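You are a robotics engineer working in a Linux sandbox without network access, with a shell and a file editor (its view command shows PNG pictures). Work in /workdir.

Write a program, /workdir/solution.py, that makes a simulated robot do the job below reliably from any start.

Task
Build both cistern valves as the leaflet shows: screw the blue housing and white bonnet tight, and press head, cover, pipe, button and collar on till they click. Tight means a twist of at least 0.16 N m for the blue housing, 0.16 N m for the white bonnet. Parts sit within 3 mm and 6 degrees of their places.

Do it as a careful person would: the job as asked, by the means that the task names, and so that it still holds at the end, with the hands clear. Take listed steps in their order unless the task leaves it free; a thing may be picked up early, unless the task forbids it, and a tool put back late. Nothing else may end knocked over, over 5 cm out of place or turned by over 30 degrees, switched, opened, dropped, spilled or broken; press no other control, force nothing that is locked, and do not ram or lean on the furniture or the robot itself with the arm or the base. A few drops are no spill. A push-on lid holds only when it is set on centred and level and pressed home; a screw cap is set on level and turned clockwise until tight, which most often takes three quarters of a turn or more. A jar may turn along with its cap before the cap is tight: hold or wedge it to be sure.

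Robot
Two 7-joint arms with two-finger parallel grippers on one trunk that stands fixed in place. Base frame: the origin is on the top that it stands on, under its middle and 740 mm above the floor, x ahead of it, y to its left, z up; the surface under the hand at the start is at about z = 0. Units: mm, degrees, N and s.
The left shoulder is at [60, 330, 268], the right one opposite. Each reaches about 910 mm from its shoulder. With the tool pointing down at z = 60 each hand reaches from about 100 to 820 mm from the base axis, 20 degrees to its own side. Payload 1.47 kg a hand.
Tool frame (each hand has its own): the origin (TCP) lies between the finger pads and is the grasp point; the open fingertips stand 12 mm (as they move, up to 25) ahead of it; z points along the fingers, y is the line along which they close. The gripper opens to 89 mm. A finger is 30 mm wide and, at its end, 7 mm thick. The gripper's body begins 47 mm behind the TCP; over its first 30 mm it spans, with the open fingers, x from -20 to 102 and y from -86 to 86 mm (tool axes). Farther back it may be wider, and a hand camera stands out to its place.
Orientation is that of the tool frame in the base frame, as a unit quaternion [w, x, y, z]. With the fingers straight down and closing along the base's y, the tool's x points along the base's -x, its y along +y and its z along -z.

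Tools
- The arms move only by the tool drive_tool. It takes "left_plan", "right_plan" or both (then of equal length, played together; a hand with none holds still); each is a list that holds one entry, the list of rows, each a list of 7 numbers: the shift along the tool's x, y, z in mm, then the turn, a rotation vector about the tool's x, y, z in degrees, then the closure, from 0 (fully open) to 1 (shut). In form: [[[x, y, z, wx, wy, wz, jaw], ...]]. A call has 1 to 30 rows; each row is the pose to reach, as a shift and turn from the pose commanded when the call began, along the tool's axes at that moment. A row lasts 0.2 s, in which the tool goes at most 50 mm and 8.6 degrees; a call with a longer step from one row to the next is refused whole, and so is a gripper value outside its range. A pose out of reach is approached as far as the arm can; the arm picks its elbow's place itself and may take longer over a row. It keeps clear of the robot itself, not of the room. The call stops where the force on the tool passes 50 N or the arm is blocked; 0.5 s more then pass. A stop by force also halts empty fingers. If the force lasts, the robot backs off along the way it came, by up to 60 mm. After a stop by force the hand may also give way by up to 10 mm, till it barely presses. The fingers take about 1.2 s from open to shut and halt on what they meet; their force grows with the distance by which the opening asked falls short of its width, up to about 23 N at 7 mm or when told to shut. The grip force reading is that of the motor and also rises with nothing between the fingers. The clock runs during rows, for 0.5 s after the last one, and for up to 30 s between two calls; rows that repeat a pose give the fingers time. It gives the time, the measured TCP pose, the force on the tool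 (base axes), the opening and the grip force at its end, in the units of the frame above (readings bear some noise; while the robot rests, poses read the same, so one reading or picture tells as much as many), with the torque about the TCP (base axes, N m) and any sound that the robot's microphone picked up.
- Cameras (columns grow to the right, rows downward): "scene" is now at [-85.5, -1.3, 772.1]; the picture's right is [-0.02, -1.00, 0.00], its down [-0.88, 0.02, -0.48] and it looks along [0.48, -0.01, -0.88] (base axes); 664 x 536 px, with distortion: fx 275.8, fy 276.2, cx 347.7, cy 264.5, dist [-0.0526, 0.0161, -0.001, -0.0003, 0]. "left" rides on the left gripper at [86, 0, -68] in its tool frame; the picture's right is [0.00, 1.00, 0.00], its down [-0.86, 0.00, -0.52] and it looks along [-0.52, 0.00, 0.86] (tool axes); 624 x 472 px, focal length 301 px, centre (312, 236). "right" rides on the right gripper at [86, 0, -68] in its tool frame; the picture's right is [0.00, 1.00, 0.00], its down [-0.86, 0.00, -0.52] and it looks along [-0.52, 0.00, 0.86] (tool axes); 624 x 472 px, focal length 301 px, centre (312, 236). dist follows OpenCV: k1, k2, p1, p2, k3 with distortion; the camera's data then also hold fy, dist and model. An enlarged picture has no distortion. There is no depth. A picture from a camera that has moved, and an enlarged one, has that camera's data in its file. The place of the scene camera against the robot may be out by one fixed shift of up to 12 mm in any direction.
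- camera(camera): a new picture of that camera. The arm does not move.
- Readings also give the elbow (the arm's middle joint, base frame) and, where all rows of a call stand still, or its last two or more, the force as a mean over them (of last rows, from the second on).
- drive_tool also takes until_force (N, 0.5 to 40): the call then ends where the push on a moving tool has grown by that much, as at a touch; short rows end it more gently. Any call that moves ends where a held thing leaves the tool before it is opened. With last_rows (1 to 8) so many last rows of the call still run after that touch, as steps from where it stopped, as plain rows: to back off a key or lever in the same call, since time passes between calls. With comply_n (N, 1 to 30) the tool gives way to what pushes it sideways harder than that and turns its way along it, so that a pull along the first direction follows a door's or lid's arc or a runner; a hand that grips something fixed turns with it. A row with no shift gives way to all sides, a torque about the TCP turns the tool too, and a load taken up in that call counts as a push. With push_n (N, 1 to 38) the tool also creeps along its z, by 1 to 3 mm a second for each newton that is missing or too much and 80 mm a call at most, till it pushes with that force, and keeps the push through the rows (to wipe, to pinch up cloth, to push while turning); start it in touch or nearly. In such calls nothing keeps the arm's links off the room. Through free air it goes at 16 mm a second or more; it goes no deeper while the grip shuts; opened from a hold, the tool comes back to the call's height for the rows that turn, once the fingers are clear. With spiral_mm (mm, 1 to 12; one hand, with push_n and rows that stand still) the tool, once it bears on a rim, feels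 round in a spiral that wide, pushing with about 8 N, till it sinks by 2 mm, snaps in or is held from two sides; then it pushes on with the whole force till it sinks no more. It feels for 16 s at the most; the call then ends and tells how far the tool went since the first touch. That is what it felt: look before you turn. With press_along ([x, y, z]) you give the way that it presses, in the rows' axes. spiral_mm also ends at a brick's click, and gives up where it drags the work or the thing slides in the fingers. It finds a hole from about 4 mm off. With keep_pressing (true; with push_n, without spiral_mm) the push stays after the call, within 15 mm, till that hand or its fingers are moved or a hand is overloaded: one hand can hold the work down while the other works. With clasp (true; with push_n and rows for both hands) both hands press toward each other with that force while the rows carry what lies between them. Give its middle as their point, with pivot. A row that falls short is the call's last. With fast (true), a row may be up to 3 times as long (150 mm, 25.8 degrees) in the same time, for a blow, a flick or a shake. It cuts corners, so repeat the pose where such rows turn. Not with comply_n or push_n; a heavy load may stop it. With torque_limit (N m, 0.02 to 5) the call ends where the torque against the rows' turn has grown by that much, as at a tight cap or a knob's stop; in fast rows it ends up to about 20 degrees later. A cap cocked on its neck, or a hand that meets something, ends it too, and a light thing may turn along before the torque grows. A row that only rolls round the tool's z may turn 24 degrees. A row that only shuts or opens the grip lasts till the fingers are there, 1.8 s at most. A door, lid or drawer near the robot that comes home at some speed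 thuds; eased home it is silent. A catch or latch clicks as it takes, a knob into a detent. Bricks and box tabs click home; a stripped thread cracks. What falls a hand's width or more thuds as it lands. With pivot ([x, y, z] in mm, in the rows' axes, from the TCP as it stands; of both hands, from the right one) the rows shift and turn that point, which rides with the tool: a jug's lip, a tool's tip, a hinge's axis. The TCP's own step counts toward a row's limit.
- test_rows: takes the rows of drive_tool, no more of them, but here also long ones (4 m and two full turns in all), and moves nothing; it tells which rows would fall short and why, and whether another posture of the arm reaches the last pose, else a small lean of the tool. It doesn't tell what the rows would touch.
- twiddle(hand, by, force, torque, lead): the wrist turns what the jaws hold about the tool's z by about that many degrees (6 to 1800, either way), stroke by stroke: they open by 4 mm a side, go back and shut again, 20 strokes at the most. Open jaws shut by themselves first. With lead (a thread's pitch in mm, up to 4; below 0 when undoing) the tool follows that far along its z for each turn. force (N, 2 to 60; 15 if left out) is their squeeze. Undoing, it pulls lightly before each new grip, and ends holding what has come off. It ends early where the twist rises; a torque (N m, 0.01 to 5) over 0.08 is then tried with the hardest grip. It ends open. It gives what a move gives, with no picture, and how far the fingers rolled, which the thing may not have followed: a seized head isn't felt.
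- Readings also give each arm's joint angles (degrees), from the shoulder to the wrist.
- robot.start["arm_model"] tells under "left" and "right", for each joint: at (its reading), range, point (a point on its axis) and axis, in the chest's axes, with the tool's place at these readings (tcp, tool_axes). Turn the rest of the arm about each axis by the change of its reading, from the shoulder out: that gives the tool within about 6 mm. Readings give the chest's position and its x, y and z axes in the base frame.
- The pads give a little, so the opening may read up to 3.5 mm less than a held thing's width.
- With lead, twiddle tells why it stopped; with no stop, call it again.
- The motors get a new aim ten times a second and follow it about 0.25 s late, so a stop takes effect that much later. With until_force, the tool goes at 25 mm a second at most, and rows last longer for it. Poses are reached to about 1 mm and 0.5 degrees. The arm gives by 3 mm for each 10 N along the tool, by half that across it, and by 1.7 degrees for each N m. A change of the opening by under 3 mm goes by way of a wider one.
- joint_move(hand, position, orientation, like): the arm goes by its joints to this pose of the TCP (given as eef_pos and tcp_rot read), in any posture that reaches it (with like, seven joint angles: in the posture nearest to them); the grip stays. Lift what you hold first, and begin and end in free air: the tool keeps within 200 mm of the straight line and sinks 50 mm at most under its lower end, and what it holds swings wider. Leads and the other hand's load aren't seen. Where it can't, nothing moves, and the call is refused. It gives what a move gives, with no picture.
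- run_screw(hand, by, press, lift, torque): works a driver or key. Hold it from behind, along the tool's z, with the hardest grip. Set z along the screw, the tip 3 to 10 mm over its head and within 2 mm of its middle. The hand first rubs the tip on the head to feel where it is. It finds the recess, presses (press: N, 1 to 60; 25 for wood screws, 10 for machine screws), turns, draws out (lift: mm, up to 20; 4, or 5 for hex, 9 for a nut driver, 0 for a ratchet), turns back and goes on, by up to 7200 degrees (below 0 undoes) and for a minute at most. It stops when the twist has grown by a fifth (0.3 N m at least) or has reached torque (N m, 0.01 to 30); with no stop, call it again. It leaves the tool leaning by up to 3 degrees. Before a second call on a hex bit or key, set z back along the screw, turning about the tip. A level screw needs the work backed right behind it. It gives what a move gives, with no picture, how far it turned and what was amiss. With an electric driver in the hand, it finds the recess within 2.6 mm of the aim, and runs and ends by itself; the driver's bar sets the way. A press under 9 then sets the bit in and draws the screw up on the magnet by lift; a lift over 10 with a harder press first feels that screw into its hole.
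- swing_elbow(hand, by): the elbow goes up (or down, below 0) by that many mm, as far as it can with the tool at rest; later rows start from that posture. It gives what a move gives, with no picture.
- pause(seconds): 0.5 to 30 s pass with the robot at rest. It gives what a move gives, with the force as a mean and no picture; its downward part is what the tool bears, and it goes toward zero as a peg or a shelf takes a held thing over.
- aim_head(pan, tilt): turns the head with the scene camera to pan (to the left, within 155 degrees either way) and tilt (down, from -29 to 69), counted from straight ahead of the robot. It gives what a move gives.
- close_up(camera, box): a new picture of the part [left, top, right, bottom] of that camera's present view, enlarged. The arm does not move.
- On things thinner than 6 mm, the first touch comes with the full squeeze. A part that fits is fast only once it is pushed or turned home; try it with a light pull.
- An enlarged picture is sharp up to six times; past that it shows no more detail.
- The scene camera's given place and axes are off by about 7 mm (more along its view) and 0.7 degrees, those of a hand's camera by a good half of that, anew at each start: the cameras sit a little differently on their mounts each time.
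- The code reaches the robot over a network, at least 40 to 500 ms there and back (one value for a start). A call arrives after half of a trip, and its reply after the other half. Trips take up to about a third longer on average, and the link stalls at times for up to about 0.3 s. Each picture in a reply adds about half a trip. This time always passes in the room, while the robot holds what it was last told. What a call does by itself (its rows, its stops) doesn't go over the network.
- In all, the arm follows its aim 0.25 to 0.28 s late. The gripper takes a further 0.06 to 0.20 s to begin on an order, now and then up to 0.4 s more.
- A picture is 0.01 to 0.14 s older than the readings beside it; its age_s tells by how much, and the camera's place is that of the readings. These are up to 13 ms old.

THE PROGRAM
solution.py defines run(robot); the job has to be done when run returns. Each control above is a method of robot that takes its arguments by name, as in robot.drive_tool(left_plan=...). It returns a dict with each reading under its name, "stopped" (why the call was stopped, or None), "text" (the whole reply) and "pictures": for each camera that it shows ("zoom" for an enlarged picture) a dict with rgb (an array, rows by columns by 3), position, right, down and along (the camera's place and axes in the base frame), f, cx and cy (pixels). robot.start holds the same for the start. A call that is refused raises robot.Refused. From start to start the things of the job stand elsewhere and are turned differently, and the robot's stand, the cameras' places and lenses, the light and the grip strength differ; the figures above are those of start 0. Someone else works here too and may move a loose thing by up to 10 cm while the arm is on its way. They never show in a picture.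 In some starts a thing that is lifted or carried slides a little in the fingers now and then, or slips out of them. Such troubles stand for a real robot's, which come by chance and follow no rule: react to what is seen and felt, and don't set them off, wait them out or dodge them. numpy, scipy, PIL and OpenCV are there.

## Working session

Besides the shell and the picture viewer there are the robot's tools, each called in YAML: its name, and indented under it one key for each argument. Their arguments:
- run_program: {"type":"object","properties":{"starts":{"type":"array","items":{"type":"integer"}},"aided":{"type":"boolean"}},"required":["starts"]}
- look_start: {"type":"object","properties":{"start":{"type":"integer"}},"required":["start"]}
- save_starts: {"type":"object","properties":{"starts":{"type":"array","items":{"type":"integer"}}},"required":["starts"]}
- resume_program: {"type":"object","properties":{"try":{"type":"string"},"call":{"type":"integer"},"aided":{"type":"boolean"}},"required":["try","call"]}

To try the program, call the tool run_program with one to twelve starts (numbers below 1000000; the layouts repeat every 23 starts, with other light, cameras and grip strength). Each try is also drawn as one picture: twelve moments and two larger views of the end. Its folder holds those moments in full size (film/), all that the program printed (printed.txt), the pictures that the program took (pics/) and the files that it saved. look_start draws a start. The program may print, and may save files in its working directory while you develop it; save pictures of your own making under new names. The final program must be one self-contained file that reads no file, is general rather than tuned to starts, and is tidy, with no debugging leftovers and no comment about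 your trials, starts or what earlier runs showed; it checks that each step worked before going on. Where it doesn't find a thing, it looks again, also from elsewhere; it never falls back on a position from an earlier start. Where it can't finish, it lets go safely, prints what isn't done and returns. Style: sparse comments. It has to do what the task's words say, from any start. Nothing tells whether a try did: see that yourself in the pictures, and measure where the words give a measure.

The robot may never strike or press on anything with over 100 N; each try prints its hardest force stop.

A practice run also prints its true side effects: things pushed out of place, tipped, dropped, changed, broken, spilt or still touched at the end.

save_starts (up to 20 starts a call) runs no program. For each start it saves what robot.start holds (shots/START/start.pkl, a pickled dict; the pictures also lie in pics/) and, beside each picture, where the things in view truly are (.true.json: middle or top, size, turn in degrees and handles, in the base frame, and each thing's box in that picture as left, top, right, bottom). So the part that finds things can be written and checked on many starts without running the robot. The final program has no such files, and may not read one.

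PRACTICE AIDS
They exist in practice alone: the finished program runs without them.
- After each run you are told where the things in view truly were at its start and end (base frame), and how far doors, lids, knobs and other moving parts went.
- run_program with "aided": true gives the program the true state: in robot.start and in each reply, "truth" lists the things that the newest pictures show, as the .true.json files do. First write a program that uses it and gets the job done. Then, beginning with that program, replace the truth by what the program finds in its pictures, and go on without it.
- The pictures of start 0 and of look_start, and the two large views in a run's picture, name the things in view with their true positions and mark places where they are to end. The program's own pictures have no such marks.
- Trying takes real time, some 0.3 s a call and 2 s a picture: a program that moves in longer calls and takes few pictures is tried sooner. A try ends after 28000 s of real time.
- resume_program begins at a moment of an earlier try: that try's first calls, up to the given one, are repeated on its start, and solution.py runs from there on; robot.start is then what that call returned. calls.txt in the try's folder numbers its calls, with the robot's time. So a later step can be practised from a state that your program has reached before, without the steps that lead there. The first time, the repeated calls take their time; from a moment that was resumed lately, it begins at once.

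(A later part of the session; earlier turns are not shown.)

```bash
cd /workdir; grep -v "test_rows" runs/032_start82/log.txt | tail -90 | head -45 | cut -c1-260; cat /tmp/j.py; cat src/z_dbg.py
```

```text
 762 1235.3   = can_sink ([151.5, 275.6, 30.4] 122.99 -20.00) -> True  
 764 1235.3   = confirm <spring [152.7, 273.7, 7.7] lean 90.0> -> <spring [152.0, 274.6, 7.7] lean 90.0>  ag(0.72 0.55 1.00) TRUE [147.0, 282.0] z[-3.0, 19.0] tilt 90 
 765 1237.0   # drive_tool left hand out of reach, approached as far as the arm can: row 1 (row 1: the arm would meet the robot's body; short by 6.0 mm and 0.0 degrees)
 766 1237.8   # drive_tool left hand out of reach, approached as far as the arm can: row 1 (row 1: the arm would meet the robot's body; short by 28.0 mm and 0.0 degrees)
 768 1240.2  < pick -> None <spring [153.2, 275.3, 7.7] lean 90.0> F[-1.9, 0.5, -0.1] w16.6 g24.2 (8s)
 768 1240.2  > set_down lie (([151.5, 275.6, 65.4] 122.99 -20.00) ([151.5, 275.6, 257.4] 122.99 -20.00) ([255.4, 215.6, 257.4] 122.99 -20.00) ([255.4, 215.6, 257.4] 122.99 -20.00))
 818 1240.2   = placing <hold left [8.3, 0.0, 21.8] -109.9> lie -> None refusals 31 (25s)
 818 1240.2  ! set_down the spring cannot be put down from this grip
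 818 1240.2 ! step the spring cannot be put down from this grip
 818 1240.2 PRINT Setback: the spring cannot be put down from this grip
 818 1240.2 > recover
 820 1254.6  # drive_tool left hand out of reach, approached as far as the arm can: row 1 (row 1: the arm would meet the robot's body; short by 22.0 mm and 0.0 degrees)
 820 1254.6  PRINT the left arm fell short
 821 1255.5  # drive_tool left hand out of reach, approached as far as the arm can: row 1 (row 1: the arm would meet the robot's body; short by 41.0 mm and 0.0 degrees)
 821 1255.5  PRINT the left arm fell short
 822 1257.3  # drive_tool stopped in row 3 (left hand): the force on the tool changed by as much as was asked; the commanded pose now lies on the row's line, as far along as the tool got
 824 1259.3  # drive_tool left hand out of reach, approached as far as the arm can: row 1 (row 1: the arm would meet the robot's body; short by 24.0 mm and 0.0 degrees)
 825 1260.2  = straighten -> None  
 825 1260.2 > step spring
 825 1260.2  > search spring
 825 1260.2   > survey [6]
 826 1261.2    # drive_tool left hand out of reach, approached as far as the arm can: row 1 (row 1: the arm would meet the robot's body; short by 41.0 mm and 0.0 degrees)
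 826 1261.2   ! survey the left arm fell short
 826 1261.2  ! search the left arm fell short
 826 1261.2 ! step the left arm fell short
 826 1261.2 PRINT Setback: the left arm fell short
 826 1261.2 > recover
 827 1262.0  # drive_tool left hand out of reach, approached as far as the arm can: row 1 (row 1: the arm would meet the robot's body; short by 41.0 mm and 0.0 degrees)
 828 1262.9  = straighten -> None  
 828 1262.9 > step spring
 828 1262.9  > search spring
 828 1262.9   > survey [6]
 829 1263.9    # drive_tool left hand out of reach, approached as far as the arm can: row 1 (row 1: the arm would meet the robot's body; short by 42.0 mm and 0.0 degrees)
 829 1263.9   ! survey the left arm fell short
 829 1263.9  ! search the left arm fell short
 829 1263.9  Traceback (most recent call last):
  File "solution.py", line 2043, in _search2
    try: _search(job, part)
         ~~~~~~~^^^^^^^^^^^
  File "solution.py", line 1977, in g
    try: r = f(self, *a, **k)
             ~^^^^^^^^^^^^^^^
  File "solution.py", line 1566, in search
    views = self.survey(stances)
  File "solution.py", line 1977, in g
import pickle,sys
f=open(f'runs/{sys.argv[1]}/rec.pkl','rb'); a,b=int(sys.argv[2]),int(sys.argv[3]); i=0
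while True:
    try: name,k,r,_=pickle.load(f)
    except EOFError: break
    if a<=i<=b:
        h=sys.argv[4]
        print(i,name,r.get(h+'_eef_pos'),r.get(h+'_joint angles'),r.get(h+'_elbow'),r.get(h+'_gripper_width'), r.get('text','').split('\n')[0][:150] if name=='test_rows' else '')
    i+=1


def _fmt(x):
    if isinstance(x, Body): return f'<{x.shape.name} {x.foot.round(1).tolist()} lean {x.lean:.1f}>'
    if isinstance(x, Hold): return f'<hold {x.arm.name} {x.foot.round(1).tolist()} {x.lean:.1f}>'
    if isinstance(x, Move): return f'<move {_fmt(x.hold)} {_fmt(x.stance)} open {x.opening} c{len(x.climb or [])}>'
    if isinstance(x, (Part, Arm)): return x.name
    if isinstance(x, np.ndarray): return str(x.round(1).tolist()) if x.size < 7 else 'arr'
    if isinstance(x, (float, np.floating)): return f'{x:.2f}'
    if isinstance(x, (tuple, list)): return '(' + ' '.join(_fmt(y) for y in x) + ')' if len(x) < 5 else f'[{len(x)}]'
    if isinstance(x, (View, Planner)): return '.'
    return str(x)
_TN = {'seal':'black flush seal','piston':'white piston','yellow':'yellow float','teal':'teal float','diaphragm':'red diaphragm','strainer':'brass strainer','housing':'blue housing','head':'grey valve head','button':'chrome push button','collar':'button collar','bonnet':'white bonnet','cover':'green cover','pipe':'purple refill pipe','spring':'button spring','rod':'orange push rod'}
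_S = dict(depth=0, rec=None, job=None, out=None)
def _log(*a):
    if _S['out']: print(f"{_S['rec'].n:4d} {_S['job'].link.state['time_s']:6.1f}" + ' ' * _S['depth'], *a, file=_S['out'], flush=True)
def _truth(part):
    t = _S['rec'].truth.get(_TN[part.name.split()[0]])
    return '' if not t else f" TRUE {t['centre'][:2]} z{t['foot_top_z']} tilt {t['tilt']}"
def _wrap(cls, name, before=False):
    f = getattr(cls, name)
    def g(self, *a, **k):
        if before: _log('>', name, *map(_fmt, a))
        _S['depth'] += 1; t = _time.time()
        try: r = f(self, *a, **k)
        except Setback as e:
            _S['depth'] -= 1; _log('!', name, e); raise
        except Exception:
            import traceback; _S['depth'] -= 1; _log('Error', traceback.format_exc()); _print('BUG'); raise
        _S['depth'] -= 1; extra = ''; job = _S['job']
        if name in ('confirm', 'track'):
            extra = ' ag' + _fmt(agreement(r or a[0], [a[1]], self.things(a[0].shape) if name == 'confirm' else [])) + _truth(a[0].shape); a = a[:1]
        if name in ('pose_near', 'candidates'): extra = _truth(a[0]) + (_fmt(r[:4]) if name == 'candidates' else '')
        if name == 'examine': extra = _fmt(job.scene.parts.get(a[0])) + _truth(a[0])
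        if name == 'lowered': extra = str([round(a[1].body(pose_of(s)).bottom) for s in r]); a = ()
        if name == 'standing': extra = _truth(a[0])
        if name in ('find_on_post',):
            b = self.parts.get(a[0]); extra = (_fmt(b) + ' ag' + _fmt(agreement(b, a[1], self.things(a[0]))) if b else '') + _truth(a[0])
        if name in ('press', 'lower', 'pick', 'tighten', 'click') and job.hold:
            arm = job.hold.arm; extra = f"{_fmt(job.hold.body())} F{arm.read('contact_force')} w{arm.width} g{arm.read('grip_force')}"
        if name == 'calibrate': extra = ' '.join(str(c.mount.round(2).tolist()) for c in self.cameras.values()) + _fmt(self.plate.middle) + _fmt(self.plate.yaw)
        if name in ('picking', 'placing'): extra = f'refusals {len(self.refusals)}'
        if not before or extra or r is not None: _log('<' if before else '=', name, *([] if before else map(_fmt, a)), *([k] if k and name == 'press' else []), '->', _fmt(r), extra, f'({_time.time() - t:.0f}s)' if _time.time() - t > 3 else '')
        return r
    setattr(cls, name, g)
for _n in 'step search examine drag pick set_down fit tighten recover circle survey'.split(): _wrap(Job, _n, True)
for _n in 'press lower click'.split(): _wrap(Job, _n)
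for _n in 'standing candidates find_on_post confirm track calibrate find_fixture'.split(): _wrap(Scene, _n)
for _n in 'picking placing dragging lowered'.split(): _wrap(Planner, _n)
_wrap(Arm, 'straighten'); _wrap(Arm, 'can_sink')
_call = Link.call
def _call2(self, control, **k):
    if _S['out'] and _time.time() - _S['rec'].t0 > _S.get('cap', 3000): raise SystemExit('dev time cap')
    r = _call(self, control, **k)
    if _S['out']:
        lines = [l for l in r['text'].split('\n') if not l.startswith(('left_', 'right_', 'chest', 'head', 'time_s', 'taken', 'stops so far')) and 'every row is in' not in l and 'joints allow' not in l]
        if lines and control not in ('camera', 'close_up'): _log('#', control, ' | '.join(lines)[:260])
    return r
Link.call = _call2
_print = print
def print(*a, **k):
    if k: _print(*a, **k)
    else: _log('PRINT', *a)
def run(robot):
    rec = Recorder(robot); job = Job(rec); _S.update(rec=rec, job=job, out=open('log.txt', 'w'))
    try: job.run()
    except BaseException:
        import traceback; _log(traceback.format_exc()); _print('CRASH')
    _log('END', [p.name for p in job.undone()], f'real {_time.time() - rec.t0:.0f}'); _print(len(job.undone()), 'undone')
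```

```bash
cd /workdir; sed -n 1,330p src/b_vision.py
```

```text
# Colours as log(red/green), log(blue/green) and log brightness over the table's: middle, spread.
TABLE_TINT = np.array([0.27, -0.28, 0.0])
COLOURS = {
    'table': ((0.27, -0.28, -0.1), (0.07, 0.08, 0.6)),
    'white': ((0.03, -0.05, 0.65), (0.08, 0.09, 0.35)),
    'grey': ((0.02, -0.01, 0.2), (0.07, 0.08, 0.35)),
    'neutral': ((0.0, 0.0, 0.4), (0.09, 0.1, 0.9)),
    'black': ((0.06, -0.06, -1.3), (0.1, 0.11, 0.45)),
    'teal': ((-0.7, -0.1, -0.2), (0.3, 0.11, 0.7)),
    'green': ((-0.42, -0.52, -0.25), (0.2, 0.15, 0.7)),
    'blue': ((-0.2, 0.35, -0.45), (0.25, 0.22, 0.6)),
    'purple': ((0.5, 0.65, -0.45), (0.22, 0.3, 0.6)),
    'red': ((1.1, -0.18, -0.45), (0.3, 0.14, 0.6)),
    'yellow': ((0.19, -0.95, 0.1), (0.1, 0.28, 0.6)),
    'orange': ((0.58, -0.72, 0.05), (0.15, 0.25, 0.45)),
    'brass': ((0.42, -0.85, -0.5), (0.25, 0.25, 0.8)),
    'wood': ((0.22, -0.4, 0.65), (0.08, 0.12, 0.25)),
    'steel': ((0.06, -0.06, 0.0), (0.09, 0.1, 0.8)),
    'chrome': ((0.07, -0.07, 0.1), (0.09, 0.1, 0.8)),
}


def sample(image, pixels):
    flat = np.clip(pixels, -10, 3000).reshape(len(pixels), -1, 2).astype(np.float32)
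    values = cv2.remap(image, flat[..., 0], flat[..., 1], cv2.INTER_LINEAR)
    return values.reshape(pixels.shape[:-1] + image.shape[2:])


def cylinders_of(things):
    return np.concatenate([np.zeros((0, 8))] + [thing.cylinders() for thing in things if isinstance(thing, Body)])


def behind_cylinders(points, eye, cylinders, slack=0.4):
    start, axis, radius, length = cylinders[:, :3], cylinders[:, 3:6], cylinders[:, 6], cylinders[:, 7]
    q, d = points[:, None] - start, (eye - points)[:, None]
    qz, dz = (q * axis).sum(2), (d * axis).sum(2) + 1e-9
    q, d = q - qz[..., None] * axis, d - dz[..., None] * axis
    a, b = (slack - qz) / dz, (length - slack - qz) / dz
    near, far = np.maximum(np.minimum(a, b), 0), np.minimum(np.maximum(a, b), 1)
    t = np.clip(-(q * d).sum(2) / ((d * d).sum(2) + 1e-9), near, far)
    return ((far > near) & (np.linalg.norm(q + t[..., None] * d, axis=2) < radius - slack)).any(1)


def behind_boxes(points, eye, origin, R, boxes):
    q, d = ((points - origin) @ R)[:, None], ((eye - points) @ R)[:, None] + 1e-9
    a, b = (boxes[:, 0::2] - q) / d, (boxes[:, 1::2] - q) / d
    return (np.minimum(np.maximum(a, b).min(2), 1) > np.maximum(np.minimum(a, b).max(2), 0)).any(1)


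class Camera:
    """How a hand camera truly sits on its mount (shift and turn in its own axes), and its colour cast."""

    def __init__(self):
        self.mount, self.table = np.zeros(6), None


class View:
    def __init__(self, picture, camera, tool, width):
        self.camera, self.tool, self.place = camera, tool, np.array(picture['position'], float)
        u, _, vt = np.linalg.svd([picture['right'], picture['down'], picture['along']])
        self.axes = u @ vt
        self.focal, self.centre = picture['f'], np.array([picture['cx'], picture['cy']]) - 0.5
        fingers = hand_boxes(width)[:5] + [0, 0, 0.5, 2, 0, 1]
        self.fingers = np.concatenate([fingers, fingers[:, [0, 1, 3, 2, 4, 5]] * [1, 1, -1, -1, 1, 1]])
        rgb = picture['rgb'].astype(np.float32)
        self.size = np.array(rgb.shape[1::-1])
        soft = cv2.GaussianBlur(np.sqrt(rgb + 8), (0, 0), 0.9)
        self.slopes = cv2.Sobel(soft, -1, 1, 0) / 8, cv2.Sobel(soft, -1, 0, 1) / 8
        r, g, b = cv2.split(np.log(cv2.GaussianBlur(rgb, (0, 0), 0.7) + 6))
        tint = np.dstack([r - g, b - g, (r + g + b) / 3])
        brown = tint[(abs(tint[..., :2] - TABLE_TINT[:2]) < 0.14).all(2) & (tint[..., 2] > 3.6)]
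        if len(brown) > 0.1 * r.size or camera.table is None:
            camera.table = np.median(brown, 0)
        self.tint = (tint - camera.table + TABLE_TINT).astype(np.float32)
        self.aim()

    def aim(self):
        self.eye = self.place + self.camera.mount[:3] @ self.axes
        self.R = turn(self.camera.mount[3:]) @ self.axes

    def project(self, points):
        q = (points - self.eye) @ self.R.T
        return self.centre + self.focal * q[..., :2] / np.maximum(q[..., 2:], 1)

    def scale(self, point):
        """Pixels per millimetre."""
        return self.focal / max((point - self.eye) @ self.R[2], 1)

    def jacobian(self, points):
        q = (points - self.eye) @ self.R.T
        return self.focal / q[..., 2:, None] * (self.R[:2] - (q[..., :2] / q[..., 2:])[..., None] * self.R[2])

    def frames(self, points):
        pixels = self.project(points)
        return ((pixels > 3) & (pixels < self.size - 4)).all(-1)

    def shows(self, points, things):
        seen = self.frames(points) & ~behind_boxes(points, self.eye, *self.tool, self.fingers)
        seen &= ~behind_cylinders(points, self.eye, cylinders_of(things))
        for block in (thing for thing in things if isinstance(thing, Block)):
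            box = np.outer(block.size / 2 - 1, [-1, 1]).reshape(1, 6)
            seen &= ~behind_boxes(points, self.eye, block.middle, block.R, box)
        return seen

    def free_pixels(self, known):
        """One where the picture shows neither the fingers nor a known thing."""
        free = np.ones(self.size[::-1], np.float32)
        corners = [np.stack(np.meshgrid(*box.reshape(3, 2)), -1).reshape(-1, 3) for box in self.fingers[[0, 1, 2, 5, 6, 7]]]
        for points in [self.tool[0] + c @ self.tool[1].T for c in corners] + [thing.skin(12.0) for thing in known]:
            points = points[(points - self.eye) @ self.R[2] > 20]
            if len(points):
                cv2.fillConvexPoly(free, cv2.convexHull(self.project(points).round().astype(np.int32)), 0)
        return cv2.erode(free, np.ones((3, 3), np.uint8))

    def likeness(self, colour, pixels=None):
        middle, spread = np.float32(COLOURS[colour])
        tint = self.tint if pixels is None else sample(self.tint, pixels)
        return 1 / (1 + ((((tint - middle) / spread) ** 2).sum(-1) / 4) ** 2)

    def change_from(self, old):
        """From 0 to 1, how far each pixel differs from all near it in an older view from the same place."""
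        near = np.ones((5, 5), np.uint8)
        beyond = np.maximum(self.tint - cv2.dilate(old.tint, near), cv2.erode(old.tint, near) - self.tint)
        return np.clip((beyond / [0.12, 0.12, 0.4]).max(2) - 0.3, 0, 1)

    def texture(self):
        """From 0 to 1, how clearly edges run in all directions round each pixel."""
        gx, gy = self.slopes
        xx, xy, yy = (cv2.GaussianBlur((a * b).sum(2), (0, 0), 3) for a, b in ((gx, gx), (gx, gy), (gy, gy)))
        return np.tanh(np.sqrt(np.maximum((xx + yy) / 2 - np.hypot((xx - yy) / 2, xy), 0)) / 0.8)

    def edges(self, thing, others):
        """The visible outline: points, pixels, normals in the picture, and the share that is in sight."""
        points, tangents = thing.outline(self.eye)
        front = ~behind_cylinders(points, self.eye, cylinders_of([thing]))
        points, tangents = points[front], tangents[front]
        seen = self.shows(points, others)
        points, tangents = points[seen], tangents[seen]
        along = unit(np.einsum('nij,nj->ni', self.jacobian(points), tangents))
        return points, self.project(points), along[:, ::-1] * [-1, 1], seen.mean()

    def strength(self, pixels, normals):
        """How clearly an edge with that normal runs through each pixel."""
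        gx, gy = (sample(slope, pixels) for slope in self.slopes)
        nx, ny = normals[:, 0, None, None], normals[:, 1, None, None]
        return np.linalg.norm(gx * nx + gy * ny, axis=-1) - np.linalg.norm(gx * ny - gy * nx, axis=-1)

    def match(self, pixels, normals, reach):
        """Each pixel's distance to the picture's edge along its normal, and whether there is one."""
        offsets = np.linspace(-reach, reach, 2 * int(reach * 4) + 1)
        strength = self.strength(pixels[:, None] + offsets[:, None] * normals[:, None], normals)
        best = (strength * np.exp(-0.5 * (offsets / reach) ** 2)).argmax(1)
        found = (best > 0) & (best < len(offsets) - 1) & (strength[np.arange(len(best)), best] > 0.12)
        return offsets[best], found

    def residuals(self, thing, others, reach, slide=np.zeros(2)):
        """Outline points, the gaps to the picture's edges in mm, and the gaps' gradients."""
        points, pixels, normals, _ = self.edges(thing, others)
        if len(points) < 8:
            return np.zeros((0, 3)), np.zeros(0), np.zeros((0, 3))
        scale = self.scale(thing.middle)
        gaps, found = self.match(pixels + slide, normals, max(reach * scale, 1.5))
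        gradients = np.einsum('ni,nij->nj', normals, self.jacobian(points))
        return points[found], (gaps + normals @ slide)[found] / scale, gradients[found] / scale


def shift_grid(reach, step, directions):
    steps = np.arange(-int(reach / step), int(reach / step) + 1) * step
    return np.stack(np.meshgrid(*[steps] * len(directions)), -1).reshape(-1, len(directions)) @ np.array(directions)


def fit_of_shifts(thing, views, others, shifts):
    """How well the outline fits all views at each of the shifts."""
    total, weight = np.zeros(len(shifts)), 0.3
    for view in views:
        points, pixels, normals, share = view.edges(thing, others)
        if share > 0.22:
            every = slice(None, None, 1 + len(points) // 90)
            moved = view.project(points[every, None] + shifts)
            total += share * np.tanh(view.strength(moved, normals[every]) / 0.4).mean(0)
            weight += share
    return total / weight


def best_shift(thing, views, others, shifts):
    fits = fit_of_shifts(thing, views, others, shifts)
    return shifts[fits.argmax()], fits.max()


def outline_fits(body, view, others):
    """For each visible point of the outline, how clearly the picture has an edge there; and the share in sight."""
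    _, pixels, normals, share = view.edges(body, others)
    if share <= 0.22:
        return np.zeros(0), 0.0
    near = pixels[:, None] + np.array([-1, 0, 1])[:, None] * max(0.5, 0.4 * view.scale(body.foot)) * normals[:, None]
    return np.tanh(view.strength(near, normals).max(1) / 0.4), share


def evidence(body, views, others):
    """Grows with each stretch of the outline that the pictures show, and falls with each that they lack."""
    return sum((outline_fits(body, view, others)[0] - 0.45).sum() for view in views)


def agreement(body, views, others):
    """How well the pictures bear a body out, by outline and by colour, and how much of it was in sight."""
    skin = body.skin(4.0, 1.5)
    edge = colour = sight = 0.0
    for view in views:
        fits, share = outline_fits(body, view, others)
        seen = skin[view.shows(skin, [body] + others)] if share else []
        if len(seen):
            edge += share * fits.mean()
            colour += share * view.likeness(body.shape.colour, view.project(seen)).mean()
            sight += share
    return edge / (sight + 0.05), colour / (sight + 0.05), sight


def solve(J, gaps, prior, rounds=5):
    """Robust least squares for J x = gaps, with a pull of x toward zero."""
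    x = np.zeros(J.shape[1])
    for softness in np.geomspace(max(3 * np.median(abs(gaps)), 0.3), 0.3, rounds):
        weighted = J.T / (1 + ((gaps - J @ x) / softness) ** 2)
        x = np.linalg.solve(weighted @ J + np.diag(prior), weighted @ gaps)
    return x


def columns(points, gradients, middle, freedoms):
    return np.hstack([gradients, np.radians(np.cross(points - middle, gradients))]) @ freedoms.T


def refine(thing, views, others, freedoms, reaches=(2.0, 1.2, 0.8)):
    """Fits the outline to the pictures. A freedom is a shift in mm and a turn in degrees."""
    for reach in reaches:
        points, gaps, gradients = map(np.concatenate, zip(*[view.residuals(thing, others, reach) for view in views]))
        if len(gaps) < 12:
            break
        step = solve(columns(points, gradients, thing.middle, freedoms), gaps, np.full(len(freedoms), 0.05)) @ freedoms
        thing = thing.moved(step[:3], step[3:])
    return thing


SLIDE, SHIFT, SLIDE_AND_TURN, FREE = np.eye(6)[:2], np.eye(6)[:3], np.eye(6)[[0, 1, 5]], np.eye(6)


def calibrate(cameras, views, groups, others, reach, slides=None):
    """Adjusts the cameras' mounts and the places of rigid groups of things together."""
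    blocks, all_gaps = [], []
    for view in views:
        for g, group in enumerate(groups):
            for thing in group:
                if slides is not None and view not in slides:
                    continue
                points, gaps, gradients = view.residuals(thing, others, reach, slides[view] if slides else np.zeros(2))
                J = np.zeros((len(gaps), 6 * len(cameras) + 3 * len(groups)))
                c, k = 6 * cameras.index(view.camera), 6 * len(cameras) + 3 * g
                J[:, c:c + 3] = -gradients @ view.axes.T
                J[:, c + 3:c + 6] = np.radians(np.cross(points - view.eye, gradients)) @ view.R.T
                J[:, k:k + 3] = columns(points, gradients, group[0].middle, SLIDE_AND_TURN)
                blocks.append(J)
                all_gaps.append(gaps)
    J = np.concatenate(blocks)
    x = solve(J, np.concatenate(all_gaps), np.full(J.shape[1], 0.05), rounds=8)
    for camera, step in zip(cameras, x[:6 * len(cameras)].reshape(-1, 6)):
        camera.mount = camera.mount + step
    for view in views:
        view.aim()
    steps = x[6 * len(cameras):].reshape(-1, 3) @ SLIDE_AND_TURN
    return [group[0].moved(step[:3], step[3:]) for group, step in zip(groups, steps)]


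class EdgeMap:
    """A view's edges round a place, coarse and sorted by direction, for trying many poses at once."""
    CELL, BINS = 2.0, 8

    def __init__(self, view, shape, middle, shifts):
        self.view, self.zoom = view, 1 / (self.CELL * view.scale(middle))
        offsets = np.round((view.project(middle + shifts) - view.project(middle)) * self.zoom).astype(int)
        self.offsets, self.corner = (offsets - offsets.min(0)).T, offsets.min(0)
        window = self.offsets.max(1) + 1
        self.pad = int(window.max() + 2 * shape.span / self.CELL)
        own = 1.0 if shape.shiny else 0.3 + 0.7 * np.minimum(2 * cv2.dilate(view.likeness(shape.colour), np.ones((7, 7))), 1)
        gx, gy = view.slopes
        disc = cv2.getStructuringElement(cv2.MORPH_ELLIPSE, (2 * int(0.7 / self.zoom) + 1,) * 2)
        layers = []
        for nx, ny, _ in map(heading, np.arange(self.BINS) * 180 / self.BINS):
            strength = np.linalg.norm(gx * nx + gy * ny, axis=-1) - np.linalg.norm(gx * ny - gy * nx, axis=-1)
            spread = cv2.dilate(np.float32(own * np.tanh(np.maximum(strength, 0) / 0.4)), disc)
            layer = cv2.resize(spread, None, fx=self.zoom, fy=self.zoom, interpolation=cv2.INTER_AREA)
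            layer = np.maximum(layer, 0.7 * cv2.dilate(layer, np.ones((3, 3))))
            layers.append(np.pad(layer - 0.45, self.pad))
        self.windows = sliding_window_view(np.array(layers), window[::-1], (1, 2))

    def evidence(self, body):
        """For each of the shifts."""
        _, pixels, normals, _ = self.view.edges(body, [])
        bins = np.round(np.arctan2(normals[:, 1], normals[:, 0]) / np.pi * self.BINS).astype(int) % self.BINS
        columns, rows = (pixels * self.zoom).astype(int).T + self.corner[:, None] + self.pad
        return self.windows[bins, rows, columns].sum(0)[self.offsets[1], self.offsets[0]]


def all_axes(part):
    """Directions for a part's axis, the closer together the longer it is."""
    step, axes = min(500 / part.span, 22.5), []
    for lean in np.linspace(0, 180, 2 * round(90 / step) + 1):
        long = part.height > 3 * part.radius
        if (lean <= 90 or not part.reversible) and not (long and 15 < min(lean, 180 - lean) < 50):
            count = max(round(360 / step * np.sin(np.radians(lean))), 1)
            axes += [turn(heading(360 * k / count) * lean) @ UP for k in range(count)]
    return axes


def rough_poses(part, middle, views, reach, count):
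    """The poses near a place that fit the views best, however the part lies."""
    level = shift_grid(reach, 2.0, SHIFT[:2, :3])
    heights = np.arange(2, PLATE_TOP + 14 + part.span, 2.0)
    shifts = (level[:, None] + (heights - middle[2])[:, None] * UP).reshape(-1, 3)
    maps, poses = [EdgeMap(view, part, middle, shifts) for view in views], []
    for axis in all_axes(part):
        body = Body.about(part, middle, axis)
        bottoms = body.bottom + shifts[:, 2]
        scores = np.where((bottoms > -2) & (bottoms < PLATE_TOP + 14), sum(edges.evidence(body) for edges in maps), -np.inf)
        poses.append((scores.max(), body.moved(shifts[scores.argmax()])))
    return [body for _, body in sorted(poses, key=lambda pose: -pose[0])[:count]]


def spaced(places, gap):
    """The places without those that lie near an earlier one."""
    kept = []
```

```bash
cd /workdir; sed -n 331,621p src/b_vision.py
```

```text
    for place in places:
        if all(apart(place, other) > gap for other in kept):
            kept.append(place)
    return kept


class TopView:
    """The table as a grid, onto which several views are gathered."""
    CELL = 3.0

    def __init__(self, views, known=()):
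        self.views = [(view, view.free_pixels(known)) for view in views]
        x, y = np.meshgrid(np.arange(-140, 750, self.CELL), np.arange(-700, 700, self.CELL), indexing='ij')
        self.grid = np.dstack([x, y, 0 * x]).astype(np.float32)

    def mean(self, images, height):
        """The mean over the views of an image of each, at that height over each cell."""
        total, weight = 0, 1.0
        for image, (view, free) in zip(images, self.views):
            layers = sample(np.dstack([np.float32(image * free), free]), view.project(self.grid + height * UP))
            total, weight = total + layers[..., 0], weight + layers[..., 1]
        return total / weight

    def gather(self, colour, height):
        return self.mean([view.likeness(colour) for view, _ in self.views], height)

    def peaks(self, image, spacing, count):
        size = 2 * int(spacing / self.CELL) + 1
        tops = np.argwhere((image == cv2.dilate(image, np.ones((size, size), np.uint8))) & (image > 0.01))
        return [(image[i, j], self.grid[i, j].astype(float)) for i, j in tops[np.argsort(-image[tuple(tops.T)])[:count]]]

    def blobs(self, shape):
        """The places where a spot of the shape's colour and size stands out most."""
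        image = cv2.GaussianBlur(self.gather(shape.colour, 0.7 * shape.height), (0, 0), max(0.7 * shape.radius / self.CELL, 0.8))
        line = np.ones((1, int((3 * shape.radius + shape.height + 20) / self.CELL)), np.uint8)
        image -= np.maximum(*[cv2.morphologyEx(image, cv2.MORPH_OPEN, kernel) for kernel in (line, line.T)])
        return [spot for _, spot in self.peaks(image, max(shape.radius, 15), 12)]

    def rectangle(self, image, size, yaws, border=18.0, open_back=False):
        """The best place for a patch of that size with a different border: (centre, yaw, score)."""
        half = int((np.hypot(*size) / 2 + border) / self.CELL)
        offsets = np.dstack(np.mgrid[-half:half + 1, -half:half + 1]) * self.CELL
        best = None, 0.0, -1.0
        for yaw in yaws:
            local = offsets @ turn(UP * yaw)[:2, :2]
            out = (abs(local) - np.array(size) / 2).max(2)
            inside, around = out < 0, (out >= 0) & (out < border) & ((local[..., 0] < size[0] / 2) | (not open_back))
            fit = cv2.filter2D(image, -1, inside / inside.sum() - around / around.sum(), borderType=cv2.BORDER_CONSTANT)
            _, score, _, (j, i) = cv2.minMaxLoc(fit)
            if score > best[2]:
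                best = self.grid[i, j].astype(float), float(yaw), score
        return best


class Scene:
    """What is known of the table: the fixture, the other fixed things, and the parts."""

    def __init__(self, bases):
        self.cameras = {name: Camera() for name in SIDE}
        self.fixed = [Body(ARM_BASE, base) for base in bases] + [Body(POLE, (0, 0, 0))]
        self.plate, self.rack = None, None
        self.parts, self.first_parts, self.first_views = {}, {}, []

    def post(self, name, plate=None):
        shape, offset = POSTS[name]
        return Body(shape, (plate or self.plate).at(0, offset, PLATE_TOP))

    def fixture(self, plate=None):
        return [plate or self.plate] + [self.post(name, plate) for name in POSTS]

    def home(self, part, height=None):
        return Body(part, self.post(part.post).foot * [1, 1, 0] + UP * (part.seat if height is None else height))

    def things(self, without=None):
        return self.fixture() + self.fixed + [body for part, body in self.parts.items() if part is not without]

    def with_parts(self, parts):
        scene = copy.copy(self)
        scene.parts = parts
        return scene

    def ceiling(self):
        """The top of all that a hand has to pass over, apart from the leaflet."""
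        bodies = [self.post('fill')] + list(self.parts.values())
        return max(body.top for body in bodies)

    def floor(self, point):
        return next((block.size[2] + 0.7 for block in (self.plate, self.rack) if block and block.covers(point)), 0.0)

    def slides(self, plate, views):
        """How far each picture shows the fixture from where it is expected, and the mean fit."""
        fixture, slides, scores = self.fixture(plate), {}, []
        for view in views:
            _, pixels, normals, shares = zip(*[view.edges(thing, fixture) for thing in fixture])
            if min(shares[:3]) > 0.5:
                shifts = shift_grid(14 * view.scale(plate.middle), 1.5, np.eye(2))
                strength = view.strength(np.concatenate(pixels)[::3, None] + shifts, np.concatenate(normals)[::3])
                fit = np.tanh(strength / 0.4).mean(0)
                slides[view] = shifts[fit.argmax()]
                scores.append(fit.max())
        return slides, sum(scores) / (len(scores) + 0.2)

    def find_fixture(self, views):
        top = TopView(views)
        centre, yaw, _ = top.rectangle(top.gather('neutral', PLATE_TOP), PLATE[:2], range(-90, 90, 5))
        plates = [Block(PLATE, centre, yaw + half) for half in (0, 180)]
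        scores = [self.slides(plate, views)[1] for plate in plates]
        self.plate = plates[int(np.argmax(scores))]
        return max(scores) > 0.45

    def calibrate(self, views):
        cameras, slides = list(self.cameras.values()), self.slides(self.plate, views)[0]
        for reach in (3.0, 2.0, 1.2, 0.8):
            bodies = list(self.parts.values())
            groups = [self.fixture()] + [[body] for body in bodies]
            self.plate, *bodies = calibrate(cameras, views, groups, self.things(), reach, slides)
            self.parts, slides = {body.shape: body for body in bodies}, None

    def find_furniture(self, views):
        top = TopView(views, self.things())
        centre, yaw, score = top.rectangle(top.gather('wood', RACK[2]), RACK[:2], range(-90, 90, 5), border=10)
        if score > 0.2:
            self.rack = Block(RACK, centre, yaw)
            self.rack = refine(self.rack, views, self.things(), SLIDE_AND_TURN, (4.0, 2.0))
            self.fixed.append(self.rack)
        white = top.gather('white', 3) * (top.grid[..., 0] < 720)
        centre, yaw, score = top.rectangle(white, (24, LEAFLET[1]), range(-45, 46, 2), open_back=True)
        if score > 0.35:
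            self.fixed.append(Leaflet(centre - 12 * heading(yaw), yaw))

    def judge(self, body, views, enough=0.45):
        """A score of 1 or more means that the pictures show this body."""
        edge, colour, sight = agreement(body, views, self.things(body.shape))
        shiny = body.shape.shiny
        return min(edge / (0.55 if shiny else 0.62), colour / (0.07 if shiny else 0.25), sight / enough)

    def overlapped(self, body):
        """The things that stand where the body would be."""
        skin = body.skin(4.0)
        bodies = [other for other in self.things(body.shape) if isinstance(other, Body) and other.foot[2] < PLATE_TOP - 1]
        found = [other for other in bodies if other.contains(skin, -2)]
        if self.plate.contains(np.r_[skin[skin[:, 2] > PLATE_UNDERSIDE], [body.middle]], -2):
            found.append(self.plate)
        if self.rack and body.shape is not ROD and self.rack.contains(skin, -2):
            found.append(self.rack)
        return found

    def is_real(self, body, views, enough):
        """Whether the pictures show the body, and better than any loose part that was thought to be there."""
        score = self.judge(body, views, enough)
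        return score >= 1 and all(other in self.parts.values() and self.judge(other, views) < 0.85 * score for other in self.overlapped(body))

    def at_rest(self, body):
        """The body in each of its ways of lying flat on what is under it."""
        way = np.degrees(np.arctan2(body.axis[1], body.axis[0])) + 90
        rests = [rest for rest in body.shape.rests() if abs(rest[0] - body.lean) < 25 or abs(rest[0] + body.lean - 180) < 25]
        spot = body.middle * [1, 1, 0] + self.floor(body.middle) * UP
        return [Body.about(body.shape, spot + height * UP, turn(heading(way + 180 * flip) * lean) @ UP)
                for lean, height in rests for flip in range(1 + (1 < lean < 179)) if lean < 135 or not body.shape.reversible]

    def pose_near(self, part, middle, views):
        """How the part lies near that place, or None if the views don't show it."""
        others = self.things(part)
        views = [view for view in views if view.frames(middle)]
        if len(views) < 2:
            return None
        middle = rough_poses(part, middle, views, 16 + part.span / 3, 1)[0].middle
        free = [refine(body, views, others, FREE, (4.0, 3.0, 2.0, 1.2)) for body in rough_poses(part, middle, views, 8, 10)]
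        free = sorted(((evidence(body, views, others), body) for body in free), key=lambda pair: -pair[0])[:4]
        flat = [refine(rest, views, others, SLIDE_AND_TURN, (3.0, 2.0, 1.2)) for _, body in free for rest in self.at_rest(body)]
        for _, body in sorted(free + [(1.2 * evidence(body, views, others), body) for body in flat], key=lambda pair: -pair[0]):
            if body.bottom > -2.5 and self.is_real(body, views, 1.4):
                return body.flipped() if part.reversible and body.lean > 91 else body
        return None

    def standing(self, part, views):
        """Where the views show the part upright on the table or in its rack, as (score, body), the best first."""
        others, found = self.things(part), []
        known = [thing for thing in others if not (isinstance(thing, Block) and part is ROD)]
        shifts = shift_grid(part.radius + 9, 2.0, SHIFT[:2, :3])
        for spot in TopView(views, known).blobs(part):
            near = sorted((view for view in views if view.frames(spot)), key=lambda view: -view.scale(spot))[:6]
            guess = Body(part, spot + UP * ROD_FOOT * (part is ROD))
            shift, fit = best_shift(guess, near, others, shifts)
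            if fit > 0.2:
                body = refine(guess.moved(shift), near, others, SLIDE, (3.0, 2.0, 1.2))
                if self.is_real(body, near, 0.45):
                    edge, colour, sight = agreement(body, near, others)
                    found.append(((edge + 0.4 * colour) * sight / (sight + 0.4), body))
        return sorted(found, key=lambda pair: -pair[0])

    def find_missing(self, views):
        """The plain parts look alike, so they are shared out among the places together."""
        def merit(choice):
            bodies = [body for _, body in choice if body]
            clash = any(apart(a.foot, b.foot) < a.shape.radius + b.shape.radius - 4 for a, b in combinations(bodies, 2))
            return not clash, sum(score for score, _ in choice)

        alike = [[part for part in PARTS if part.plain and (part.radius > 20) == large] for large in (True, False)]
        for group in [[part] for part in PARTS if not part.plain] + alike:
            options = [self.standing(part, views)[:5] + [(0, None)] for part in group if part not in self.parts]
            self.parts.update({body.shape: body for _, body in max(product(*options), key=merit) if body})

    def remember(self, views):
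        self.first_views, self.first_parts = views, dict(self.parts)

    def novelty(self, view, part):
        """Where the picture shows something like the part that the first picture from there did not."""
        first = min(self.first_views, key=lambda old: np.linalg.norm(old.eye - view.eye) + angle(old.R[0], view.R[0]))
        like = (view.texture() if part.shiny else 0.25 + 0.75 * view.likeness(part.colour)) * (1 - view.likeness('table'))
        if part not in self.first_parts or np.linalg.norm(first.eye - view.eye) > 8 or angle(first.R[0], view.R[0]) > 2:
            return like * view.likeness(part.colour) * view.free_pixels(self.things(part))
        hidden = [body for other, body in self.parts.items() if body is not self.first_parts.get(other)]
        hidden += [thing for thing in self.fixed if thing is not self.rack]
        change = np.maximum(view.change_from(first), 1 - view.free_pixels([self.first_parts[part]]))
        return like * change * view.free_pixels(hidden)

    def sightings(self, part, views):
        """The places where something like the part has turned up, the clearest first."""
        top, images, found = TopView(views), [self.novelty(view, part) for view in views], []
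        for height in (5, 20, 35, 50):
            image = cv2.GaussianBlur(top.mean(images, height), (0, 0), max(0.45 * part.span / top.CELL, 1))
            found += [(score, spot + height * UP) for score, spot in top.peaks(image, part.span + 10, 6)]
        return spaced([place for _, place in sorted(found, key=lambda pair: -pair[0])], part.span + 15)

    def candidates(self, part, views):
        """Places worth a close look: what is new, and what may have been taken for another part or overlooked."""
        certain = self.with_parts({other: body for other, body in self.parts.items() if self.is_started(other) or not other.plain})
        new, old = self.sightings(part, views), [body.middle for _, body in certain.standing(part, views)]
        return spaced(new[:1] + old[:1] + new[1:3] + old[1:3] + new[3:6], 12)

    def denies(self, body, view):
        """Whether the picture shows bare table where the body should be."""
        edge, _, sight = agreement(body, [view], self.things(body.shape))
        if sight < 0.8 or edge > 0.3:
            return False
        skin = body.skin(4.0, 1.5)
        return view.likeness('table', view.project(skin[view.shows(skin, self.things())])).mean() > 0.6

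    def confirm(self, body, view):
        """The body as a close picture shows it, or None."""
        others = self.things(body.shape)
        shift, _ = best_shift(body, [view], others, shift_grid(12, 0.8, SHIFT[:2, :3]))
        body = refine(body.moved(shift), [view], others, SLIDE if not 4 < body.lean < 176 else SLIDE_AND_TURN, (1.5, 1.0, 0.7))
        return body if self.judge(body, [view], 0.3) >= 0.85 else None

    def track(self, body, view, tool):
        """A held body's new place if it has slid or swung in the fingers, else None.

        One picture hardly tells shifts along its line of sight, so a slide straight down is favoured."""
        across = tool[:, 1]
        ahead = unit(np.cross(across, UP))
        shifts = np.array([[x, y, z] for x in np.arange(-9, 9.1, 0.75) for y in (-0.6, 0, 0.6) for z in np.arange(-16, 8.1, 0.5)])
        doubt = 0.025 * np.maximum(abs(shifts[:, 0]) - 0.8, 0) + 0.1 * (np.hypot(shifts[:, 0], shifts[:, 2]) > 1.8)
        trials = []
        for swing in range(-20, 21, 5):
            trial = body.moved(0, across * swing)
            fits = fit_of_shifts(trial, [view], self.things(body.shape), shifts @ [ahead, across, UP])
            fits -= doubt + (0.12 + 0.004 * abs(swing)) * bool(swing)
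            x, _, z = shifts[fits.argmax()]
            trials.append((fits.max(), swing, x, z, trial))
        fit, swing, x, z, trial = max(trials, key=lambda trial: trial[0])
        if fit > 0.3 and (swing or np.hypot(x, z) > 1.8):
            return trial.moved(x * (abs(x) > 1.6) * ahead + z * UP)
        return None

    def find_on_post(self, part, views):
        home, others = self.home(part), self.things(part)
        across = shift_grid(2.0, 1.0, SHIFT[:2, :3]) * (1 if len(views) > 1 else 0.5)
        shifts, trials = (across[:, None] + np.arange(-1.5, 2)[:, None] * UP).reshape(-1, 3), []
        for rise in np.arange(0, part.entry - part.seat + 8, 4.0):
            body = home.moved(rise * UP)
            shift, fit = best_shift(body, views, others, shifts)
            trials.append((fit + 0.05 * (rise == 0), body.moved(shift)))
        body = max(trials, key=lambda trial: trial[0])[1]
        if len(views) > 1:
            body = refine(body, views, others, SLIDE if part is SPRING else FREE, (1.5, 1.0, 0.7))
        if found := self.judge(body, views, 0.3) >= 0.85:
            self.parts[part] = body
        return found

    def is_home(self, part):
        if not self.is_started(part):
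            return False
        off = self.parts[part].middle - self.home(part).middle
        return np.hypot(*off[:2]) < 2.4 and abs(off[2]) < (5 if part is SPRING else 2.4)

    def is_started(self, part):
        """Whether the part is on its post and square with it."""
        body = self.parts.get(part)
        return bool(body) and apart(body.middle, self.home(part).foot) < 4 and body.lean < 4.5 and body.foot[2] < part.entry - 3
```

```bash
cd /workdir; python3 /tmp/j.py 032_start82 745 770 left | cut -c1-330; python3 /tmp/j.py 032_start82 818 830 left | cut -c1-260;  grep -v "test_rows" runs/032_start82/log.txt | tail -104 | head -15 | cut -c1-260
```

```text
745 drive_tool [307.5, 149.3, 252.5] [-16.3, -46.3, 40.4, 141.3, 28.6, 79.0, -74.1] [-108.4, 246.4, 497.2] 88.9 
746 close_up None None None None 
747 test_rows None None None None every row is in reach
748 drive_tool [272.9, 73.7, 251.3] [-34.3, -69.3, 54.5, 134.1, 50.2, 98.1, 29.8] [-131.2, 146.3, 403.8] 88.9 
749 close_up None None None None 
750 test_rows None None None None every row is in reach
751 drive_tool [224.4, 129.7, 251.9] [-28.1, -79.8, 44.5, 144.6, 46.1, 105.0, 39.2] [-174.2, 165.4, 357.5] 88.9 
752 close_up None None None None 
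753 test_rows None None None None every row is in reach
754 drive_tool [316.2, 297.0, 251.3] [-17.6, -47.2, 19.3, 149.1, 14.0, 77.2, -74.9] [-104.7, 257.7, 506.3] 88.9 
755 close_up None None None None 
756 test_rows None None None None every row is in reach
757 drive_tool [207.2, 118.3, 251.5] [3.7, -58.9, 36.2, 147.9, 30.5, 85.7, -65.1] [-169.9, 314.1, 454.6] 88.9 
758 close_up None None None None 
759 test_rows None None None None every row is in reach
760 test_rows None None None None every row is in reach
761 drive_tool [153.1, 274.3, 66.5] [57.8, -50.6, -24.3, 180.8, -23.8, 70.3, 0.9] [-25.6, 507.6, 490.3] 32.0 
762 test_rows None None None None every row is in reach
763 camera None None None None 
764 close_up None None None None 
765 drive_tool [153.1, 275.0, 60.2] [63.9, -52.0, -34.2, 181.0, -31.7, 71.2, 6.2] [-0.8, 525.8, 480.8] 32.0 
766 drive_tool [153.1, 274.8, 60.3] [63.9, -52.1, -34.0, 181.0, -31.7, 71.2, 6.2] [-0.8, 525.8, 480.8] 32.0 
767 drive_tool [153.1, 275.6, 31.4] [76.7, -50.4, -56.7, 181.0, -50.1, 68.9, 17.0] [55.3, 541.5, 479.6] 32.0 
768 drive_tool [152.9, 275.6, 31.0] [76.6, -50.3, -56.6, 181.0, -50.1, 68.8, 17.0] [53.8, 541.6, 476.4] 16.6 
769 test_rows None None None None left hand would fall short: row 2 (row 2: the arm would meet the robot's body; short by 35.0 mm and 0.0 degrees; another posture of the arm reaches th
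770 test_rows None None None None left hand would fall short: row 2 (row 2: the arm would meet the robot's body; short by 35.0 mm and 0.0 degrees; another posture of the arm reaches th
818 test_rows None None None None left hand would fall short: row 2 (row 2: the arm would meet the robot's body; short by 35.0 mm and 0.0 degrees; another posture of the arm reaches th
819 drive_tool [152.9, 275.6, 31.1] [76.6, -50.3, -56.6, 181.0, -50.1, 68.8, 17.0] [53.8, 541.6, 476.4] 16.6 
820 drive_tool [152.4, 275.7, 48.1] [75.0, -56.5, -51.8, 180.7, -45.9, 75.2, 16.0] [43.6, 561.1, 455.4] 16.6 
821 drive_tool [152.2, 276.0, 48.0] [75.0, -56.4, -51.8, 180.7, -45.9, 75.2, 16.0] [43.6, 561.1, 455.4] 16.6 
822 drive_tool [153.5, 277.2, 30.9] [77.2, -51.9, -58.4, 181.0, -51.8, 70.4, 17.6] [55.3, 548.0, 469.1] 16.6 
823 drive_tool [153.5, 277.2, 30.9] [77.2, -51.9, -58.4, 181.0, -51.8, 70.4, 17.6] [55.3, 548.0, 469.1] 25.8 
824 drive_tool [153.6, 277.7, 45.4] [75.3, -57.1, -54.6, 180.6, -48.2, 75.8, 16.0] [42.7, 562.4, 453.7] 25.8 
825 joint_move [153.4, 277.7, 45.5] [72.1, -53.8, -49.7, 181.0, -44.4, 72.5, 13.2] [33.8, 546.1, 468.1] 25.8 
826 drive_tool [153.6, 277.5, 45.5] [72.0, -53.9, -49.7, 181.0, -44.4, 72.5, 13.2] [30.0, 550.0, 469.3] 25.8 
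827 drive_tool [153.6, 277.5, 45.5] [72.0, -53.9, -49.7, 181.0, -44.4, 72.5, 13.2] [30.0, 550.0, 469.3] 25.8 
828 joint_move [153.6, 277.5, 45.5] [72.0, -53.9, -49.7, 181.0, -44.4, 72.5, 13.2] [30.0, 550.0, 469.3] 25.8 
829 drive_tool [153.6, 277.5, 45.5] [72.0, -53.9, -49.7, 181.0, -44.4, 72.5, 13.2] [30.0, 550.0, 469.3] 25.8 
 737 1193.0   < examine -> False None TRUE [147.0, 282.0] z[-3.0, 19.0] tilt 90 (26s)
 737 1193.0   > examine spring [316.0, 98.0, 35.0]
 737 1193.0    > circle left [316.0, 98.0, 35.0] 252.00 arr
 749 1217.9    < circle -> (. . .)  (16s)
 749 1217.9   < examine -> False None TRUE [147.0, 282.0] z[-3.0, 19.0] tilt 90 (18s)
 749 1217.9   > examine spring [172.0, 272.0, 50.0]
 749 1217.9    > circle left [172.0, 272.0, 50.0] 252.00 arr
 758 1227.6    < circle -> (. . .)  (7s)
 758 1227.6   < examine -> True <spring [152.7, 273.7, 7.7] lean 90.0> TRUE [147.0, 282.0] z[-3.0, 19.0] tilt 90 (8s)
 758 1227.6 > step spring
 758 1227.6  = picking <spring [152.7, 273.7, 7.7] lean 90.0> stand -> None refusals 0 
 760 1227.6   = placing <hold left [9.9, 0.0, 20.6] -110.0> lie -> <move <hold left [9.9, 0.0, 20.6] -110.0> ([212.2, -57.2, 30.4] -20.10 -20.00) open 32 c4> refusals 0 
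 760 1227.6  = picking <spring [152.7, 273.7, 7.7] lean 90.0> lie -> <move <hold left [9.9, 0.0, 20.6] -110.0> ([151.5, 275.6, 30.4] 122.99 -20.00) open 32 c4> refusals 0 (4s)
 760 1227.6  > pick <move <hold left [9.9, 0.0, 20.6] -110.0> ([151.5, 275.6, 30.4] 122.99 -20.00) open 32 c4> .
 762 1235.3   = can_sink ([151.5, 275.6, 30.4] 122.99 -20.00) -> True  
```

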